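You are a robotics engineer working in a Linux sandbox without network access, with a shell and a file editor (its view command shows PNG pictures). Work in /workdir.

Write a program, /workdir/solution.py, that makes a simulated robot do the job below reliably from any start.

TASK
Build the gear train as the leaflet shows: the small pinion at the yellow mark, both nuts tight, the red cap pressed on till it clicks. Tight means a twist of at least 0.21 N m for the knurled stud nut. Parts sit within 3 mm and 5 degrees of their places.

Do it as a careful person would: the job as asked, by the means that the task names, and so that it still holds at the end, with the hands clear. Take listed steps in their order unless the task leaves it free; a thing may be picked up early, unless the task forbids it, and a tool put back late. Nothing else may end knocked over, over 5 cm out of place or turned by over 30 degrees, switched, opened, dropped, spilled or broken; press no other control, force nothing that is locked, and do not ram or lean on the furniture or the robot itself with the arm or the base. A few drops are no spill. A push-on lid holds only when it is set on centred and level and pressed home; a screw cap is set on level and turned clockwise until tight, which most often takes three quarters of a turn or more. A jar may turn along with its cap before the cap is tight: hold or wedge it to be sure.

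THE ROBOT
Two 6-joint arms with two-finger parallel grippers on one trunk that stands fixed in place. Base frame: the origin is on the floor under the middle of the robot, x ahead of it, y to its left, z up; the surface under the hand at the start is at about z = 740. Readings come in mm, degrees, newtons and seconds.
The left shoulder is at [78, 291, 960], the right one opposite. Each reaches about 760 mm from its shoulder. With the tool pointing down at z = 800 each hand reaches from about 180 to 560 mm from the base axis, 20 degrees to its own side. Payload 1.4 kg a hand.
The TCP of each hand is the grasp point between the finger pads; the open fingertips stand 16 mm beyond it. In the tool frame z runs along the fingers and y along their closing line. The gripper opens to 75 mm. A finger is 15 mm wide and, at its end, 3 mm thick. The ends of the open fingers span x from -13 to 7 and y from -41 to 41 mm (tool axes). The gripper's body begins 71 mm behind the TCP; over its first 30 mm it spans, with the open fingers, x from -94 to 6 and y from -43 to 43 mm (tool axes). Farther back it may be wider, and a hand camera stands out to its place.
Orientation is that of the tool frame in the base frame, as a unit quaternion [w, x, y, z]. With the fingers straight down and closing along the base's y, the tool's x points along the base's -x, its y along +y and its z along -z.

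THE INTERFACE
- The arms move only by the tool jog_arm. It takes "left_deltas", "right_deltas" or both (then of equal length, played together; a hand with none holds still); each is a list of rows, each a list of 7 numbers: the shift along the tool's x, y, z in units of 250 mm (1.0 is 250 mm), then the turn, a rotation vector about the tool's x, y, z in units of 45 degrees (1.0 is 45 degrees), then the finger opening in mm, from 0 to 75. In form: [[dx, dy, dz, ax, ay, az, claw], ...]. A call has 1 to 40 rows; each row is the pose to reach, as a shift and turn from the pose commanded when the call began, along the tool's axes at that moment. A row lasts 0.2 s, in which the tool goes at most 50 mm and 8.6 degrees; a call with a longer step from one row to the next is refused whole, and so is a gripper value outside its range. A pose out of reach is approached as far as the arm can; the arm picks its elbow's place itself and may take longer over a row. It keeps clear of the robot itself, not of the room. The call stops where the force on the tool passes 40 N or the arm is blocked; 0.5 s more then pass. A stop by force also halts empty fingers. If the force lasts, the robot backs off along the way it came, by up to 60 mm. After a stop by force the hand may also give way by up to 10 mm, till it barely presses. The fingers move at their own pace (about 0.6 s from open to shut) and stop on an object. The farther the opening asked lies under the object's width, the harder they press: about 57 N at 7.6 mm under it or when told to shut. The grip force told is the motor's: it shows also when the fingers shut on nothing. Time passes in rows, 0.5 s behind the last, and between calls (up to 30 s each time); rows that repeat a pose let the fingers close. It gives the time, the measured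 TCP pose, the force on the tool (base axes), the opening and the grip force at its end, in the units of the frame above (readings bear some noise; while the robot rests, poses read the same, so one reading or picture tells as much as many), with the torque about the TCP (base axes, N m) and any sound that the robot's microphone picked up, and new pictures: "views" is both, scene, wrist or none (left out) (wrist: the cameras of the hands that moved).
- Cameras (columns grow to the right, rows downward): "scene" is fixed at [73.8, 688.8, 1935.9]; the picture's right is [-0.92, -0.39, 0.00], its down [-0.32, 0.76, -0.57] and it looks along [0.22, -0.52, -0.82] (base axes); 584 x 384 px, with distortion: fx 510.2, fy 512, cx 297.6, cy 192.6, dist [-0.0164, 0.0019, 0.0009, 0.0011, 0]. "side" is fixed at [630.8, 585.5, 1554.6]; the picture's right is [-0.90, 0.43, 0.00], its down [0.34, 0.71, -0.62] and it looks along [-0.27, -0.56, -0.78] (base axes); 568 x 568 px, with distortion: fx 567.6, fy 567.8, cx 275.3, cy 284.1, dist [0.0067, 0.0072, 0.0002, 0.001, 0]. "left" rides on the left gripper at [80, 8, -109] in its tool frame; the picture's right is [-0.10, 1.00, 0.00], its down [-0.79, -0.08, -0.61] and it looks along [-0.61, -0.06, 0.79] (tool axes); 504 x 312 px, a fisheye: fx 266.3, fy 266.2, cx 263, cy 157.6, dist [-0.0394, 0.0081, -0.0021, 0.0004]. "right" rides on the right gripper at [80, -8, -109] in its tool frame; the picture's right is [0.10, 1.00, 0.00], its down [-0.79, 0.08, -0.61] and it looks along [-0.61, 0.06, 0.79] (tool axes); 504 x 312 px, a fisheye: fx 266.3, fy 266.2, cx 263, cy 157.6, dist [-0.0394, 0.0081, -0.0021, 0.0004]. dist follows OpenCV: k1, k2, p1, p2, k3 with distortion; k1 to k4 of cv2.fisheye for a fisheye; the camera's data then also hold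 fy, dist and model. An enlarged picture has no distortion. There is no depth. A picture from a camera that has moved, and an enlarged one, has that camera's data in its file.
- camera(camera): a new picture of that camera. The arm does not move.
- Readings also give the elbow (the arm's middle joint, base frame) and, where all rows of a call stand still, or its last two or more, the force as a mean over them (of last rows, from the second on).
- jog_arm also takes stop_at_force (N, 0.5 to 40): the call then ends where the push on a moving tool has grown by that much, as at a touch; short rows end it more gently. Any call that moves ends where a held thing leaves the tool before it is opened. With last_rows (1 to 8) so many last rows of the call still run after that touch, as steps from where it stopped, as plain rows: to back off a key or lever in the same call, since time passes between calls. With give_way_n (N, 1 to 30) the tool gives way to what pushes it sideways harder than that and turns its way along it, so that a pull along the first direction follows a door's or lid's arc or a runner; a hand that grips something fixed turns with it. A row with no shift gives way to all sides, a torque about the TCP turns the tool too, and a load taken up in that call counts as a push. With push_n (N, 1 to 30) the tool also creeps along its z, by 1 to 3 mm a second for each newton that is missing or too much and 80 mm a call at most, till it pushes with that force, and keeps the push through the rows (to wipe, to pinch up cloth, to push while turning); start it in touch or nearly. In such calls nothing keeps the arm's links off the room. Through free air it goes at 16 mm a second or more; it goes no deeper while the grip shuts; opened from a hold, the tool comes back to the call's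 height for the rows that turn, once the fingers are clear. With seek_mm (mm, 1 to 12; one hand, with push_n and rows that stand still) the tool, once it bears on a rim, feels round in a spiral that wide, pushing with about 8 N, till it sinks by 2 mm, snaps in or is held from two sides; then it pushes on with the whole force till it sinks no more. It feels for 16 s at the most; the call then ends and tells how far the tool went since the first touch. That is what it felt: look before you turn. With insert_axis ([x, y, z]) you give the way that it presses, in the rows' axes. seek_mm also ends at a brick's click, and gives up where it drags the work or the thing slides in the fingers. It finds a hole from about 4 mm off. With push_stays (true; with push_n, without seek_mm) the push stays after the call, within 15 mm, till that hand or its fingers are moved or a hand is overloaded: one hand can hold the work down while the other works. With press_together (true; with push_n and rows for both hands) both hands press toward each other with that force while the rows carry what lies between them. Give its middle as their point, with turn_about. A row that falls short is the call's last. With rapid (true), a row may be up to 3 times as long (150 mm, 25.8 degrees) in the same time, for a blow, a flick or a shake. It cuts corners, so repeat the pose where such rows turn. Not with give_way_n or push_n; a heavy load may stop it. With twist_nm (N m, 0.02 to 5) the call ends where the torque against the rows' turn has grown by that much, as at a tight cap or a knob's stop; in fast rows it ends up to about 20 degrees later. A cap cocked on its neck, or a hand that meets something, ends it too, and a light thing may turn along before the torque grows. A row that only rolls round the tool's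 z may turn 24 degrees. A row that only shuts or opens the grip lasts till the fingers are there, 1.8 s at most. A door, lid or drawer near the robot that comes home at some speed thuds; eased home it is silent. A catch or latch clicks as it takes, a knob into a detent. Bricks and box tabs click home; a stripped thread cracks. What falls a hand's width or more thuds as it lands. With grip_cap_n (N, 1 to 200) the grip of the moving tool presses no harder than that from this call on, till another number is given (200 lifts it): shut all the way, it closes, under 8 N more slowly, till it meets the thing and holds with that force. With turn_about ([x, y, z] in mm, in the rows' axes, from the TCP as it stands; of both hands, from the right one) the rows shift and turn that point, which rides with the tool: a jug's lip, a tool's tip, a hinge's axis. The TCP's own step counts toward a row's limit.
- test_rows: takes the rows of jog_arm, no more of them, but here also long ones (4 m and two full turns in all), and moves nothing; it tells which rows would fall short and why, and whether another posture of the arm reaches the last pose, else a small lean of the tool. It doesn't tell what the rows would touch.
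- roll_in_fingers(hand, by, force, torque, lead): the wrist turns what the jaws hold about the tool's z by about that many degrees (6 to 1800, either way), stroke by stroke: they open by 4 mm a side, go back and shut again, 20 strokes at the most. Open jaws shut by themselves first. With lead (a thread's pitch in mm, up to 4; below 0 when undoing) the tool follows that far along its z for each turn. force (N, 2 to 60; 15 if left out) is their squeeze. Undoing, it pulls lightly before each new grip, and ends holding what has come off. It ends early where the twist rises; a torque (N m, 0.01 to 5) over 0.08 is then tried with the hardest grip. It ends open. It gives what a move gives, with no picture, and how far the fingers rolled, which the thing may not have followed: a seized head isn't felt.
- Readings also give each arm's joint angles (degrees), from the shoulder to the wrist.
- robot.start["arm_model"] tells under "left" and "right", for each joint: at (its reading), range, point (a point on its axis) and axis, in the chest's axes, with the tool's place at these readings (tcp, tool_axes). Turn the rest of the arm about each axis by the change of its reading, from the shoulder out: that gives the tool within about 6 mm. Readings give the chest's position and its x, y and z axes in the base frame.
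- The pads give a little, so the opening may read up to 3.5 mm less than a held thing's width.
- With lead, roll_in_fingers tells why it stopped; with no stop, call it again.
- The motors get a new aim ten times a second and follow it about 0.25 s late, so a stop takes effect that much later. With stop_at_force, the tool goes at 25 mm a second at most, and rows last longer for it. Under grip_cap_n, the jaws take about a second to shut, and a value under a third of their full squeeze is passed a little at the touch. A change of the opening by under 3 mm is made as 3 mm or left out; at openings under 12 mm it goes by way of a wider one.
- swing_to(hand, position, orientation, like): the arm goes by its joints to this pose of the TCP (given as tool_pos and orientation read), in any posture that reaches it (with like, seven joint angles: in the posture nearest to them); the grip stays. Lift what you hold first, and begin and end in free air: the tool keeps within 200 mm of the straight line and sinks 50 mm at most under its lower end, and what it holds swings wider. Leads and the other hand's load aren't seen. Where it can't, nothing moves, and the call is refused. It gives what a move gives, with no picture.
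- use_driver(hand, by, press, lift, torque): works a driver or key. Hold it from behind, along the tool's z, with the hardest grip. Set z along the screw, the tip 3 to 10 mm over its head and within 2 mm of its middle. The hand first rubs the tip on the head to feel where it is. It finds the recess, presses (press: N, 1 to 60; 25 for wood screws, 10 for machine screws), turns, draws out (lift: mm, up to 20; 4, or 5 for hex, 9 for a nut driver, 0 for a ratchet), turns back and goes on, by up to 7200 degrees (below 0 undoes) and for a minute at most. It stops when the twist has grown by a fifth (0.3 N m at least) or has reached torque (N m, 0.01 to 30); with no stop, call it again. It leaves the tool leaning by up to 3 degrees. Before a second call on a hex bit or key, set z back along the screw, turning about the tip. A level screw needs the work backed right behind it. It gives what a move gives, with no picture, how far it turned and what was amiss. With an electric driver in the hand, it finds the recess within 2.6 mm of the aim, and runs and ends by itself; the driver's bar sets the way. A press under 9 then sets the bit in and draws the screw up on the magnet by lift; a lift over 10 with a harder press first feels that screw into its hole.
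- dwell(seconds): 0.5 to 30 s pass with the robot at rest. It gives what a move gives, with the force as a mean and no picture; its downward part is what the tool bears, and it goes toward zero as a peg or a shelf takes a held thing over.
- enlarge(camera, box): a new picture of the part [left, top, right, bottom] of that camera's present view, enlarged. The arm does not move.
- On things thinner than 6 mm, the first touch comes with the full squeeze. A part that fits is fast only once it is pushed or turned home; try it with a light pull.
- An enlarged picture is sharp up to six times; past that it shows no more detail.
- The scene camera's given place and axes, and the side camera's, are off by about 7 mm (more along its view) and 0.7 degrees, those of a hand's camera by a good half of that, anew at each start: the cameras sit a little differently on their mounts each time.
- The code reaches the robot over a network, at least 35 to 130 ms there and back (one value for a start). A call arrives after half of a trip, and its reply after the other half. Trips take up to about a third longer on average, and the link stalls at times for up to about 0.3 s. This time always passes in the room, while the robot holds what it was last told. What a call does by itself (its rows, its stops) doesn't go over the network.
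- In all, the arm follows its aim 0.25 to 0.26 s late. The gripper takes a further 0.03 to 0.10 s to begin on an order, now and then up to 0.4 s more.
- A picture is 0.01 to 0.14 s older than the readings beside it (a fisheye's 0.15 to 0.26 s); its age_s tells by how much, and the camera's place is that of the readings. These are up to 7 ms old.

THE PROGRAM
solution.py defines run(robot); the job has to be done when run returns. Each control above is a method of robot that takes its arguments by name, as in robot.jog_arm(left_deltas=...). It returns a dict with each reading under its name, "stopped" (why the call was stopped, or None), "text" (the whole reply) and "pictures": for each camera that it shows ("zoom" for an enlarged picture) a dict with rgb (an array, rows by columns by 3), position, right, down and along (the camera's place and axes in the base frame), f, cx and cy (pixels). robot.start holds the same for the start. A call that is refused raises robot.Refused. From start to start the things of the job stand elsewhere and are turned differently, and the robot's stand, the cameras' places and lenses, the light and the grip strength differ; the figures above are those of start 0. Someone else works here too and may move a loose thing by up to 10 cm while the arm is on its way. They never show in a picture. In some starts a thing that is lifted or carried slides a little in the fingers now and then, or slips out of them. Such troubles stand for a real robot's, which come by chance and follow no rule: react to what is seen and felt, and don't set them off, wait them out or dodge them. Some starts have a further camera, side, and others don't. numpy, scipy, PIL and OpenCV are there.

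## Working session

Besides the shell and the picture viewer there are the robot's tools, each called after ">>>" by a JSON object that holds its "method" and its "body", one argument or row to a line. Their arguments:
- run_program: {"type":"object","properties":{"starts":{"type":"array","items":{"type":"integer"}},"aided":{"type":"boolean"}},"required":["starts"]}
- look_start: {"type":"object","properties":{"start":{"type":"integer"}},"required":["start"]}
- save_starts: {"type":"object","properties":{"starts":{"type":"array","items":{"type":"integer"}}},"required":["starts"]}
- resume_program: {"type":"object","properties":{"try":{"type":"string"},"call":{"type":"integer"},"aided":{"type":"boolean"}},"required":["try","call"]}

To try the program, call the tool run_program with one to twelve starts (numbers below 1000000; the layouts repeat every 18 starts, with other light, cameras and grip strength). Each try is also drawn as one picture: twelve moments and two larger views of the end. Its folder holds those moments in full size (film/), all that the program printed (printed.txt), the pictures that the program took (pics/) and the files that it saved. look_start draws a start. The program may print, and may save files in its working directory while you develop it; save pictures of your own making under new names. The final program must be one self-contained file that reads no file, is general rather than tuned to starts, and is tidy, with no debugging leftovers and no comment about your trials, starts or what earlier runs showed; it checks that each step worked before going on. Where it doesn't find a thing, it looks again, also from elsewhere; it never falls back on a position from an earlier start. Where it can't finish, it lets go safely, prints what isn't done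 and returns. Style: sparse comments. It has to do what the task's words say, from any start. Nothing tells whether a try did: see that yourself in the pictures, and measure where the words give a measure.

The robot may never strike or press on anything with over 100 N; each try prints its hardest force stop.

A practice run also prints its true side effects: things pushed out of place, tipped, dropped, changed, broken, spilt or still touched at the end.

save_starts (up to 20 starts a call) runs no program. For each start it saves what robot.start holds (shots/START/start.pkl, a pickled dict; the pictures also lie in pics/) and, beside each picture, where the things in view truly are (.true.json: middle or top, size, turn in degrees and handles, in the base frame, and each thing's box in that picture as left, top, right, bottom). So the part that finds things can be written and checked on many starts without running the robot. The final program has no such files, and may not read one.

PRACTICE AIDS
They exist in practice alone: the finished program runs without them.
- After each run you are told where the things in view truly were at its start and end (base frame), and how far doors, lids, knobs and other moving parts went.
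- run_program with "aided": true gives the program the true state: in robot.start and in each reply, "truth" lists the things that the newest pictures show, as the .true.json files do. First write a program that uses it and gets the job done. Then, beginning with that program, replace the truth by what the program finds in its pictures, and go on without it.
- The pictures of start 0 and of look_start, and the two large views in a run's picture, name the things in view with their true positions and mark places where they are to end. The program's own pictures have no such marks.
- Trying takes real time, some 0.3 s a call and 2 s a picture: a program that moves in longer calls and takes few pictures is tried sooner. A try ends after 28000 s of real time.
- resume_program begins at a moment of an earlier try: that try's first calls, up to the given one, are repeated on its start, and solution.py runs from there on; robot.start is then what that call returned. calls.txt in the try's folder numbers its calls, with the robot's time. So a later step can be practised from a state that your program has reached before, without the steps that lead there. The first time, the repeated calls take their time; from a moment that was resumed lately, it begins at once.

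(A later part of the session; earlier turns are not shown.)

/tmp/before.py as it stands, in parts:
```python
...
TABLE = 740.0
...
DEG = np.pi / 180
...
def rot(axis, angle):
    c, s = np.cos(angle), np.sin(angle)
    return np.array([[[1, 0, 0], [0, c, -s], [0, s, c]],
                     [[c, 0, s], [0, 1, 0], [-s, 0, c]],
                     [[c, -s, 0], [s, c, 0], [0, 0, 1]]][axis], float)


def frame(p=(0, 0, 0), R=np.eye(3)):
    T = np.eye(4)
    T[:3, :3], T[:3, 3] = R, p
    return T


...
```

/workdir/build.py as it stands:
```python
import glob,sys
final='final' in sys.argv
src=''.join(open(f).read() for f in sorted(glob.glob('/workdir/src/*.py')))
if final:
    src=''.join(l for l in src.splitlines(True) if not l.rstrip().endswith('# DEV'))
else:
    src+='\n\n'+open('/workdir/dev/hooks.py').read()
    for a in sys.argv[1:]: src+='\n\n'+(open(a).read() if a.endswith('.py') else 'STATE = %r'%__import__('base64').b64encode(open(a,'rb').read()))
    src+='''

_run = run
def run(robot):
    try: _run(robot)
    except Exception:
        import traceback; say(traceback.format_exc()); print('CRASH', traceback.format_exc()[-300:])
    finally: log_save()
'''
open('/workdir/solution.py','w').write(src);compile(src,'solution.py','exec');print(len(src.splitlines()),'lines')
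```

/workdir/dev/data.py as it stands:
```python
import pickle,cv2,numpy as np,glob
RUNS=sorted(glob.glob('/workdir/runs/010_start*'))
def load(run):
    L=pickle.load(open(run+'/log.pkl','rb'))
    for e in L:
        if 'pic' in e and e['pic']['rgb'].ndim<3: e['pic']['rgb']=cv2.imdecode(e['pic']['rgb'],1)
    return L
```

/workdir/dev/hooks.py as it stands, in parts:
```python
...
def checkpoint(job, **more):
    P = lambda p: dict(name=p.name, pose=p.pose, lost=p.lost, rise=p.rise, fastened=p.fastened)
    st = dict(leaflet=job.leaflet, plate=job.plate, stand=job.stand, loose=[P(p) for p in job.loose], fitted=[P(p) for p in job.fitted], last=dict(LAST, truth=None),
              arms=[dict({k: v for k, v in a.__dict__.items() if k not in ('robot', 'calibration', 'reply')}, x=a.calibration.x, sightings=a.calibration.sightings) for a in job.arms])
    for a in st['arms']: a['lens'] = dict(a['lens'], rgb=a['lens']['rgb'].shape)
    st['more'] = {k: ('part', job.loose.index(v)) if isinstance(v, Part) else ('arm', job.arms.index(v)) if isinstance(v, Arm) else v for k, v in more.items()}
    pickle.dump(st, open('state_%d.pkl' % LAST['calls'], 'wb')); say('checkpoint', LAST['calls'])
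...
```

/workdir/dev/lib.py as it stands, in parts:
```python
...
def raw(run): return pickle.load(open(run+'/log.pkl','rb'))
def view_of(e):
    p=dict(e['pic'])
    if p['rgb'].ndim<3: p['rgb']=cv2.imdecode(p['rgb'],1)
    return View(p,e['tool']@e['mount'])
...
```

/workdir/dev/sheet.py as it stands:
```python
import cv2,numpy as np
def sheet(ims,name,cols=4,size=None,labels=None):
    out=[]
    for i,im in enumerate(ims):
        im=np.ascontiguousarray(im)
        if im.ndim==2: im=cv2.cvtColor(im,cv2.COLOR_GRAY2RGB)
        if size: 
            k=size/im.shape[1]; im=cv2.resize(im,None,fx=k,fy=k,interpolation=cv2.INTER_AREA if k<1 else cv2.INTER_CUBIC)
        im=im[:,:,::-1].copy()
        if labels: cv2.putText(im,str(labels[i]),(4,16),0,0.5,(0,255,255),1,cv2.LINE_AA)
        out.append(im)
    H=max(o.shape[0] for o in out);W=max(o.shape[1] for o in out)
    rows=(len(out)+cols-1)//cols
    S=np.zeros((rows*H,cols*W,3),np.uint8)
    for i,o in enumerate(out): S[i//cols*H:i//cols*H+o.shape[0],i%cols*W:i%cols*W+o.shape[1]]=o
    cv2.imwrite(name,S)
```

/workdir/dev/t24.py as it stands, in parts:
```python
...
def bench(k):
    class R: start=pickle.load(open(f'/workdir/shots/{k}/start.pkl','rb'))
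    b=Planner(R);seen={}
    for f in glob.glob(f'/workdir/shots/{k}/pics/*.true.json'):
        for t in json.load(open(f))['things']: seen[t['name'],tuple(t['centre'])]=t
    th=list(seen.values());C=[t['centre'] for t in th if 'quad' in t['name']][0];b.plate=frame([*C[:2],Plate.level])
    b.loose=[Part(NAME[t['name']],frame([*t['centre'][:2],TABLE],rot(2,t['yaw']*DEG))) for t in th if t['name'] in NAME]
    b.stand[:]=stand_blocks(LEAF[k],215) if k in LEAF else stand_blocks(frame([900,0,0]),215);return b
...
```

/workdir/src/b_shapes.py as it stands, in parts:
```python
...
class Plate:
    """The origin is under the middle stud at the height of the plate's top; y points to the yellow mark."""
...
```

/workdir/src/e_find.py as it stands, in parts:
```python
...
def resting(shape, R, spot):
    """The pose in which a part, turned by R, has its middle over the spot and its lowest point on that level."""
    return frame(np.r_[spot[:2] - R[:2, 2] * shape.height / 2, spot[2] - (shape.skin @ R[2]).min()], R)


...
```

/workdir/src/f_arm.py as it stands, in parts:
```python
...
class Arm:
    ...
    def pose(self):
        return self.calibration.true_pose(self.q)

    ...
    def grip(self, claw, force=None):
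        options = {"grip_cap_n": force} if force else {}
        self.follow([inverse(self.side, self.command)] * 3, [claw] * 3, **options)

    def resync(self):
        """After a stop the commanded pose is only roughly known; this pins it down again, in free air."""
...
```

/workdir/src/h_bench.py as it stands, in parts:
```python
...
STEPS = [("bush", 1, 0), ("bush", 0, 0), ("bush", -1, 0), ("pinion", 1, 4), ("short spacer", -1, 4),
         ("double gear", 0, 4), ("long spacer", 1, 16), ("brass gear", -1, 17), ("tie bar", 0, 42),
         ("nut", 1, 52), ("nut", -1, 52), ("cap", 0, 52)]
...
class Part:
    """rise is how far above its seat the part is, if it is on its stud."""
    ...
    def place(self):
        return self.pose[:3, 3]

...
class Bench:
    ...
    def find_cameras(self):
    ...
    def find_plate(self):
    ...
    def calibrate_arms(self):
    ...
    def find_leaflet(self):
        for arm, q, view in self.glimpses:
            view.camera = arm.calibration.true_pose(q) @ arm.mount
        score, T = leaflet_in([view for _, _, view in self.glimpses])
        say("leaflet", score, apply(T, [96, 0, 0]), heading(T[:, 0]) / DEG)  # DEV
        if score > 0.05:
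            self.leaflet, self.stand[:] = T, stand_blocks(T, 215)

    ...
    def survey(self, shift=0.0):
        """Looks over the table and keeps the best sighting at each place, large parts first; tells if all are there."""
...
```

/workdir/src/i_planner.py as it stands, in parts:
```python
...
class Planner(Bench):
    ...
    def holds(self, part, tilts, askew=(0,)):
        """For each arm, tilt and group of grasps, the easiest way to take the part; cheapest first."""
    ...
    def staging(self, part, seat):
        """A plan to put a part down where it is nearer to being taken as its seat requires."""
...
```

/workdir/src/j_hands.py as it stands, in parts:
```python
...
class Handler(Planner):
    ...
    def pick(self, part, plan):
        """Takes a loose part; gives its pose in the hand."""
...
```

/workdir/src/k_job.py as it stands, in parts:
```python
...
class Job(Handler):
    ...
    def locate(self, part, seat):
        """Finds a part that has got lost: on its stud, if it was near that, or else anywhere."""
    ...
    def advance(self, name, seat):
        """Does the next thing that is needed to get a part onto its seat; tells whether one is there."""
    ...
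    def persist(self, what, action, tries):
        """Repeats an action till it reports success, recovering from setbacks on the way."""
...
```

>>> {"method": "run_program", "body": {
  "starts": [196]
}}

```text
start 196: the program ran to its end; ended at 1318 s after 588 calls; force stops 0; side effects: none; picture: runs/031_start196/film.png
truly, at the start (base frame, mm): bronze gear bush middle [346.0, 10.0, 761.0], turned -73.0 degrees; bronze gear bush middle [358.0, 250.0, 761.0], turned -131.0 degrees; bronze gear bush middle [419.0, 280.0, 761.0], turned 105.0 degrees; small pinion middle [567.0, 108.0, 746.0], turned -5.0 degrees; short spacer middle [572.0, -38.0, 746.0], turned 85.0 degrees; long spacer middle [543.0, 39.0, 752.0], turned -106.0 degrees; double gear middle [368.0, -265.0, 758.0], turned 60.0 degrees; brass gear middle [331.0, -419.0, 752.0], turned -5.0 degrees; orange tie bar middle [535.0, -428.0, 745.0], turned -67.0 degrees; knurled stud nut middle [394.0, 168.0, 749.0], turned 165.0 degrees; knurled stud nut middle [525.0, 184.0, 749.0], turned 75.0 degrees; red dust cap middle [582.0, -203.0, 748.0], turned -157.0 degrees; green gear quadrant middle [455.0, -50.0, 784.0], turned -90.0 degrees
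truly, at the end (base frame, mm): bronze gear bush middle [455.0, -50.0, 783.0], turned -103.0 degrees; bronze gear bush middle [455.0, 2.0, 783.0], turned -164.0 degrees; bronze gear bush middle [455.0, -102.0, 783.0], turned 54.0 degrees; small pinion middle [455.0, 2.0, 772.0], turned -27.0 degrees; short spacer middle [455.0, -102.0, 772.0], turned 66.0 degrees; long spacer middle [455.0, 2.0, 790.0], turned -111.0 degrees; double gear middle [455.0, -50.0, 784.0], turned 108.0 degrees; brass gear middle [456.0, -102.0, 791.0], turned 77.0 degrees; orange tie bar middle [455.0, -50.0, 809.0], turned -91.0 degrees; knurled stud nut middle [455.0, -102.0, 823.0], turned 123.0 degrees; knurled stud nut middle [455.0, 2.0, 823.0], turned 35.0 degrees; red dust cap middle [455.0, -50.0, 822.0], turned -135.0 degrees; green gear quadrant middle [455.0, -50.0, 784.0], turned -90.0 degrees
The gear train is built.
```

```bash
cd /workdir; cat dev/t24.py; cat > dev/t58.py <<'E'
from t24 import *
b=bench(16)
print(b.plate[:3,3],[(p.name,p.place[:2]) for p in b.loose])
for name,stud,z in STEPS[:3]:
    b.loose.remove([p for p in b.loose if p.name==name][0]);b.fitted.append(Part(name,frame([0,52*stud,z],rot(2,-90*DEG))))
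part=[p for p in b.loose if p.name=='pinion'][0];seat=frame([0,52,4],rot(2,-90*DEG))
for h in (69,69+180,60,80):
  part.pose=resting(part.shape,rot(2,h*DEG)@rot(1,90*DEG),np.array([463,23,Plate.level]))
  H=b.holds(part,(-35,-27,-15,0,15,27,35,43))
  print(h,[(p.arm.name,round(p.cost,1),p.gap,round(np.arctan2(-p.pick[2,0],-p.pick[2,2])/DEG)) for p in H])
  print('  staging',b.staging(part,seat).cost)
E
cd dev; python t58.py
```

```text
from lib import *
import json
LEAF={k:frame([x,y,TABLE],rot(2,(a+90)*DEG))@frame([-96,0,0]) for k,(x,y,a) in {0:(758,-56,-100),1:(600,-97,-90),2:(750,18,-87),3:(657,-73,-95),4:(743,0,-94),5:(706,20,-100),6:(699,-73,-98),7:(685,-61,-91),8:(667,-134,-92),13:(699,80,-98),14:(726,94,-88),15:(740,-156,-93),17:(727,-114,-92)}.items()}
def bench(k):
    class R: start=pickle.load(open(f'/workdir/shots/{k}/start.pkl','rb'))
    b=Planner(R);seen={}
    for f in glob.glob(f'/workdir/shots/{k}/pics/*.true.json'):
        for t in json.load(open(f))['things']: seen[t['name'],tuple(t['centre'])]=t
    th=list(seen.values());C=[t['centre'] for t in th if 'quad' in t['name']][0];b.plate=frame([*C[:2],Plate.level])
    b.loose=[Part(NAME[t['name']],frame([*t['centre'][:2],TABLE],rot(2,t['yaw']*DEG))) for t in th if t['name'] in NAME]
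    b.stand[:]=stand_blocks(LEAF[k],215) if k in LEAF else stand_blocks(frame([900,0,0]),215);return b
def tl(T): return np.arctan2(T[2,0],-T[2,2])/DEG*-1
if __name__=='__main__':
  for k in range(int(sys.argv[1]),18,2):
    b=bench(k);out=[];t0=time.time()
    for name,stud,z in STEPS:
        seat=frame([0,52*stud,z],rot(2,-90*DEG));opts=[(b.plan(p,seat),p) for p in b.loose if p.name==name]
        if not opts: out.append('?');b.fitted.append(Part(name,seat));continue
        pl,part=min(opts,key=lambda o:o[0][0]);s=''
        if not np.isfinite(pl[0]):
            st=b.staging(part,seat)
            if np.isfinite(st[0]): s='[%s%.0f]'%(st.arm.name[0],tl(st.pick));part.pose=st.place@inv(st.pick)@part.pose;pl=b.plan(part,seat)
        if name=='tie bar' and pl.arm: s+='(%.0f)'%apply(inv(part.pose)@pl.pick,PAD_TIP)[0]
        if pl.arm and pl.arm.detour(pl.pick,raised(pl.place,60),hand_points(pl.arm.side,30)): s+='D'
        if pl.arm and out_of_sight(backed(pl.pick,40)@pl.arm.mount,part.place): s+='H'
        out.append(s+('%s%.0f:%.0f'%(pl[1].name[0],tl(pl.pick),pl[0]) if np.isfinite(pl[0]) else 'NONE'))
        b.loose.remove(part);part.pose=seat;b.fitted.append(part)
    print(k,b.plate[:2,3],' '.join(out),'%.0fs'%(time.time()-t0))
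[455. -50. 762.] [('bush', array([346.,  10.])), ('bush', array([358., 250.])), ('bush', array([419., 280.])), ('pinion', array([567., 108.])), ('short spacer', array([572., -38.])), ('long spacer', array([543.,  39.])), ('double gear', array([ 368., -265.])), ('brass gear', array([ 331., -419.])), ('tie bar', array([ 535., -428.])), ('nut', array([394., 168.])), ('nut', array([525., 184.])), ('cap', array([ 582., -203.]))]
69 [('right', np.float64(0.6), 57, 15), ('right', np.float64(0.9), 57, 27), ('right', np.float64(1.0), 57, 35), ('right', np.float64(1.3), 57, 43), ('left', np.float64(1.5), 57, 15), ('left', np.float64(1.7), 57, 0), ('left', np.float64(2.0), 57, 27), ('left', np.float64(2.0), 57, -15), ('left', np.float64(2.1), 57, 0), ('left', np.float64(2.3), 57, -27), ('left', np.float64(2.5), 57, 35), ('left', np.float64(2.6), 57, -35), ('left', np.float64(2.9), 57, 15), ('left', np.float64(3.1), 57, 43)]
  staging 9.34483777142449
249 [('right', np.float64(0.5), 57, 15), ('right', np.float64(0.9), 57, 27), ('right', np.float64(1.0), 57, 35), ('right', np.float64(1.3), 57, 43), ('left', np.float64(1.5), 57, 15), ('left', np.float64(1.8), 57, 0), ('left', np.float64(2.0), 57, 27), ('left', np.float64(2.1), 57, -15), ('left', np.float64(2.1), 57, 0), ('left', np.float64(2.3), 57, -27), ('left', np.float64(2.5), 57, 35), ('left', np.float64(2.6), 57, -35), ('left', np.float64(3.0), 57, 15), ('left', np.float64(3.1), 57, 43)]
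  staging 9.359696510736399
60 [('right', np.float64(0.4), 57, 27), ('right', np.float64(0.4), 57, 35), ('right', np.float64(0.4), 57, 15), ('right', np.float64(1.1), 57, 43), ('left', np.float64(1.7), 57, 0), ('left', np.float64(1.7), 57, -15), ('left', np.float64(1.7), 57, 0), ('left', np.float64(1.9), 57, 15), ('left', np.float64(2.0), 57, -27), ('left', np.float64(2.2), 57, 15), ('left', np.float64(2.4), 57, 27), ('left', np.float64(2.7), 57, -35), ('left', np.float64(2.9), 57, 35), ('left', np.float64(3.7), 57, 27), ('left', np.float64(3.7), 57, 43), ('left', np.float64(13.7), 44, -15)]
  staging 9.420657106977917
80 [('right', np.float64(0.9), 57, 15), ('left', np.float64(1.2), 57, 15), ('left', np.float64(1.6), 57, 27), ('left', np.float64(2.0), 57, 35), ('right', np.float64(2.4), 57, 27), ('left', np.float64(2.5), 57, -15), ('left', np.float64(2.5), 57, 43), ('left', np.float64(2.7), 57, 0), ('left', np.float64(2.8), 57, -27), ('left', np.float64(3.0), 57, 0), ('left', np.float64(3.1), 57, -35)]
  staging 9.86047681597892
```

```bash
cd /workdir; cat > dev/x9.py <<'E'
def fresh(robot):
    pics = {}
    for n in ('left', 'right'):
        r = robot.camera(camera=n); pics[n] = r['pictures'][n]
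    robot.start = dict(robot.start, **{k: v for k, v in r.items() if k != 'pictures'}); robot.start['pictures'] = pics
    b = Job(robot)
    for arm in b.arms:
        arm.resync(); arm.grip(75)
    return b
def run(robot):
    b = fresh(robot)
    b.fitted = [Part(n, frame([0, 52 * k, z], rot(2, -90 * DEG))) for n, k, z in STEPS[:3]]
    b.find_cameras(); b.find_plate(); b.calibrate_arms(); b.find_leaflet(); b.survey()
    part = [p for p in b.loose if p.name == 'pinion'][0]
    seat = frame([0, 52, 4], rot(2, -90 * DEG))
    part.pose = frame([*(b.plate @ seat)[:2, 3], TABLE]); part.lost = True
    checkpoint(b, part=part)
    b.locate(part, seat)
    print('found', not part.lost, part.middle, part.pose[:3, 2], b.plate[:3, 3])
    b.persist('pinion', lambda: b.advance('pinion', seat), 10)
E
python build.py dev/x9.py
```

```text
2117 lines
```

>>> {"method": "resume_program", "body": {
  "try": "030_start196",
  "call": 153
}}

```text
start 196: the program ran to its end; ended at 573 s after 87 calls; force stops 0; side effects: none; picture: runs/032_start196/film.png
truly, at the start (base frame, mm): bronze gear bush middle [346.0, 10.0, 761.0], turned -73.0 degrees; bronze gear bush middle [358.0, 250.0, 761.0], turned -131.0 degrees; bronze gear bush middle [419.0, 280.0, 761.0], turned 105.0 degrees; small pinion middle [567.0, 108.0, 746.0], turned -5.0 degrees; short spacer middle [572.0, -38.0, 746.0], turned 85.0 degrees; long spacer middle [543.0, 39.0, 752.0], turned -106.0 degrees; double gear middle [368.0, -265.0, 758.0], turned 60.0 degrees; brass gear middle [331.0, -419.0, 752.0], turned -5.0 degrees; orange tie bar middle [535.0, -428.0, 745.0], turned -67.0 degrees; knurled stud nut middle [394.0, 168.0, 749.0], turned 165.0 degrees; knurled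 stud nut middle [525.0, 184.0, 749.0], turned 75.0 degrees; red dust cap middle [582.0, -203.0, 748.0], turned -157.0 degrees; green gear quadrant middle [455.0, -50.0, 784.0], turned -90.0 degrees
truly, at the end (base frame, mm): bronze gear bush middle [455.0, -50.0, 783.0], turned -85.0 degrees; bronze gear bush middle [455.0, 2.0, 783.0], turned -153.0 degrees; bronze gear bush middle [455.0, -102.0, 783.0], turned 59.0 degrees; small pinion middle [463.0, 23.0, 779.0], turned -64.0 degrees; short spacer middle [572.0, -38.0, 746.0], turned 85.0 degrees; long spacer middle [543.0, 39.0, 752.0], turned -106.0 degrees; double gear middle [368.0, -265.0, 758.0], turned 60.0 degrees; brass gear middle [331.0, -419.0, 752.0], turned -5.0 degrees; orange tie bar middle [535.0, -428.0, 745.0], turned -67.0 degrees; knurled stud nut middle [394.0, 168.0, 749.0], turned 165.0 degrees; knurled stud nut middle [525.0, 184.0, 749.0], turned 75.0 degrees; red dust cap middle [582.0, -203.0, 748.0], turned -157.0 degrees; green gear quadrant middle [455.0, -50.0, 784.0], turned -90.0 degrees; leaflet middle [787.0, -19.0, 873.0], turned -91.0 degrees
found True [451.16   5.54 768.11] [ 0.96 -0.28  0.  ] [450.15 -57.89 762.  ]
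CRASH le "solution.py", line 2109, in <lambda>
    b.persist('pinion', lambda: b.advance('pinion', seat), 10)
                                ~~~~~~~~~^^^^^^^^^^^^^^^^
  File "solution.py", line 1983, in advance
    raise GiveUp(f"the {name} is out of reach")
<run_path>.GiveUp: the pinion is out of reach
```

```bash
cd /workdir; tail -22 runs/032_start196/trace.txt | cut -c1-220; cat dev/show.py; ls runs/032_start196
```

```text
  559 c81 p44   examine pinion 0.64  [417.32  77.25 837.58] 83.43
  559 c82 p45   examine pinion 0.48  [551.44   0.56 765.57] 63.28
  559 c83 p46   examine pinion 0.61  [499.51 -59.21 837.43] 64.24
  572 c85 p47   examine pinion 0.96  [451.16   5.54 768.11] 89.86
  572 c85 p47 checkpoint 85
  572 c85 p47 Traceback (most recent call last):
  File "solution.py", line 2114, in run
    try: _run(robot)
         ~~~~^^^^^^^
  File "solution.py", line 2109, in run
    b.persist('pinion', lambda: b.advance('pinion', seat), 10)
    ~~~~~~~~~^^^^^^^^^^^^^^^^^^^^^^^^^^^^^^^^^^^^^^^^^^^^^^^^^
  File "solution.py", line 1996, in persist
    if action():
       ~~~~~~^^
  File "solution.py", line 2109, in <lambda>
    b.persist('pinion', lambda: b.advance('pinion', seat), 10)
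                                ~~~~~~~~~^^^^^^^^^^^^^^^^
  File "solution.py", line 1983, in advance
    raise GiveUp(f"the {name} is out of reach")
<run_path>.GiveUp: the pinion is out of reach

from lib import *
run=sys.argv[1];L=raw(run if '/' in run else '/workdir/runs/'+run);Z={e['n']:e for e in L if e['kind']=='zoom'}
ims=[];ns=[int(a) for a in sys.argv[2:] if a.isdigit()]
for n in ns:
    e=Z[n];v=view_of(e);items=[(Plate() if f[0]=='plate' else SHAPES[f[0]],f[1]) for f in e['fits']]
    ims.append(draw(v,[] if 'raw' in sys.argv else [(s,T,[(Fingers(e['opening']),e['tool'])]+[i for i in items if i[0] is not s]) for s,T in items],1.25 if len(ns)<7 else .9))
sheet(ims,'/workdir/pics/a.png',3 if len(ns)<7 else 4,labels=ns)
calls.txt
film
film.png
log.pkl
pics
printed.txt
solution.py
state_52.pkl
state_85.pkl
trace.txt
```

```bash
cd /workdir; grep -n "c5[2-9] \|c[6-8][0-9] " runs/032_start196/trace.txt | cut -c1-160 | head -40; python dev/show.py 032_start196 47 40 41 39 38 37
```

```text
15:  496 c52 p24 survey 9 tie bar 524,-441 0.30; brass gear 319,-428 0.27; double gear 358,-274 0.23; cap 574,-215 0.27; long spacer 538,27 0.25; nut 392,161 0.
16:  496 c52 p24 checkpoint 52
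17:  507 c56 p26 plate 0.83 967 [-0.42  0.34  0.11] [ 0.    0.03 -0.11]
18:  507 c56 p26 SEATED pinion 0.09 0.40 [-0.24  0.01 25.78] [-0.04 -0.03] 6.60 [-0.74  0.21  0.01]
19:  519 c60 p28 plate 0.80 1056 [-0.64  0.12 -0.46] [ 0.22  0.   -0.09]
20:  519 c60 p28 SEATED pinion 0.09 0.31 [ 0.09  0.02 25.46] [0.43 0.16] 16.36 [-0.1   0.03  0.  ]
21:  531 c64 p30   examine pinion 0.99 taken [451.28  -1.65 778.98] 90.02
22:  531 c65 p31   examine pinion 0.65  [391.22  30.86 854.95] 82.84
23:  531 c66 p32   examine pinion 0.65  [496.57 -87.81 826.32] 54.45
24:  531 c67 p33   examine pinion 0.90 taken [453.25  -0.18 778.96] 90.02
25:  531 c68 p34   examine pinion 0.70  [484.42 -15.85 801.98] 61.57
26:  531 c69 p35   examine pinion 0.70  [630.78  23.88 758.15] 98.13
27:  531 c70 p36   examine pinion 0.43  [ 665.2  -105.23  747.74] 30.89
28:  548 c72 p37   examine pinion 0.28  [672.76  22.35 750.21] 36.34
29:  553 c74 p38   examine pinion 0.60  [466.19   1.87 812.02] 48.06
30:  559 c77 p40   examine pinion 0.62  [692.03  61.46 752.17] 43.94
31:  559 c78 p41   examine pinion 0.71  [452.18   3.5  783.9 ] 89.27
32:  559 c79 p42   examine pinion 0.40  [688.69 182.26 758.46] 46.00
33:  559 c80 p43   examine pinion 0.50  [806.69 274.64 757.51] 33.32
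34:  559 c81 p44   examine pinion 0.64  [417.32  77.25 837.58] 83.43
35:  559 c82 p45   examine pinion 0.48  [551.44   0.56 765.57] 63.28
36:  559 c83 p46   examine pinion 0.61  [499.51 -59.21 837.43] 64.24
37:  572 c85 p47   examine pinion 0.96  [451.16   5.54 768.11] 89.86
38:  572 c85 p47 checkpoint 85
39:  572 c85 p47 Traceback (most recent call last):
```

View /workdir/pics/a.png

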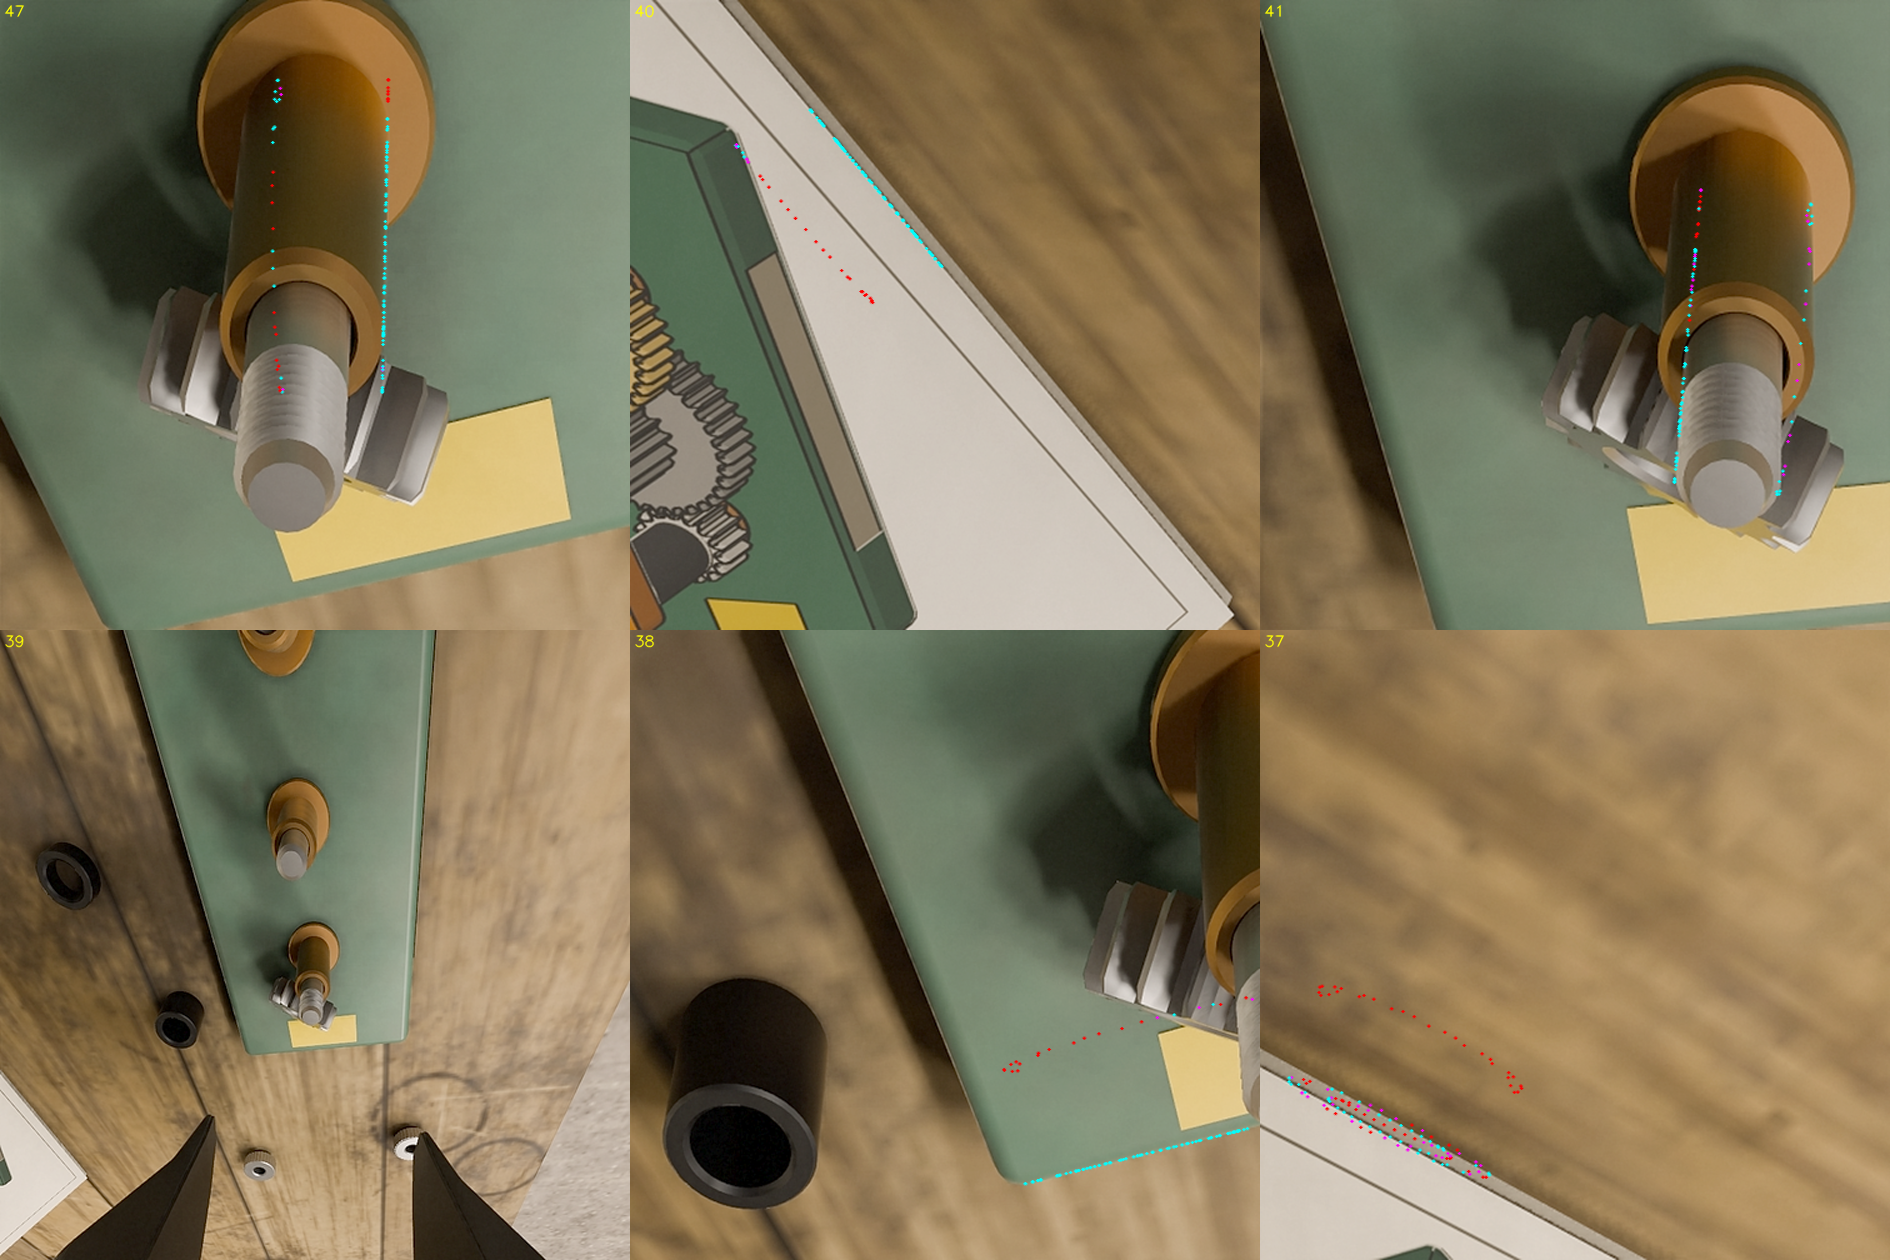

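```bash
cd /workdir; python - <<'E'
import sys;sys.path.insert(0,'dev')
from lib import *
Z={e['n']:e for e in raw('runs/032_start196') if e['kind']=='zoom'}
ims=[cv2.resize(view_of(Z[n]).rgb,None,fx=1.5,fy=1.5,interpolation=cv2.INTER_CUBIC) for n in (27,30,38)]
sheet(ims,'pics/a.png',3,labels=[27,30,38])
E
```

```text
(no output)
```

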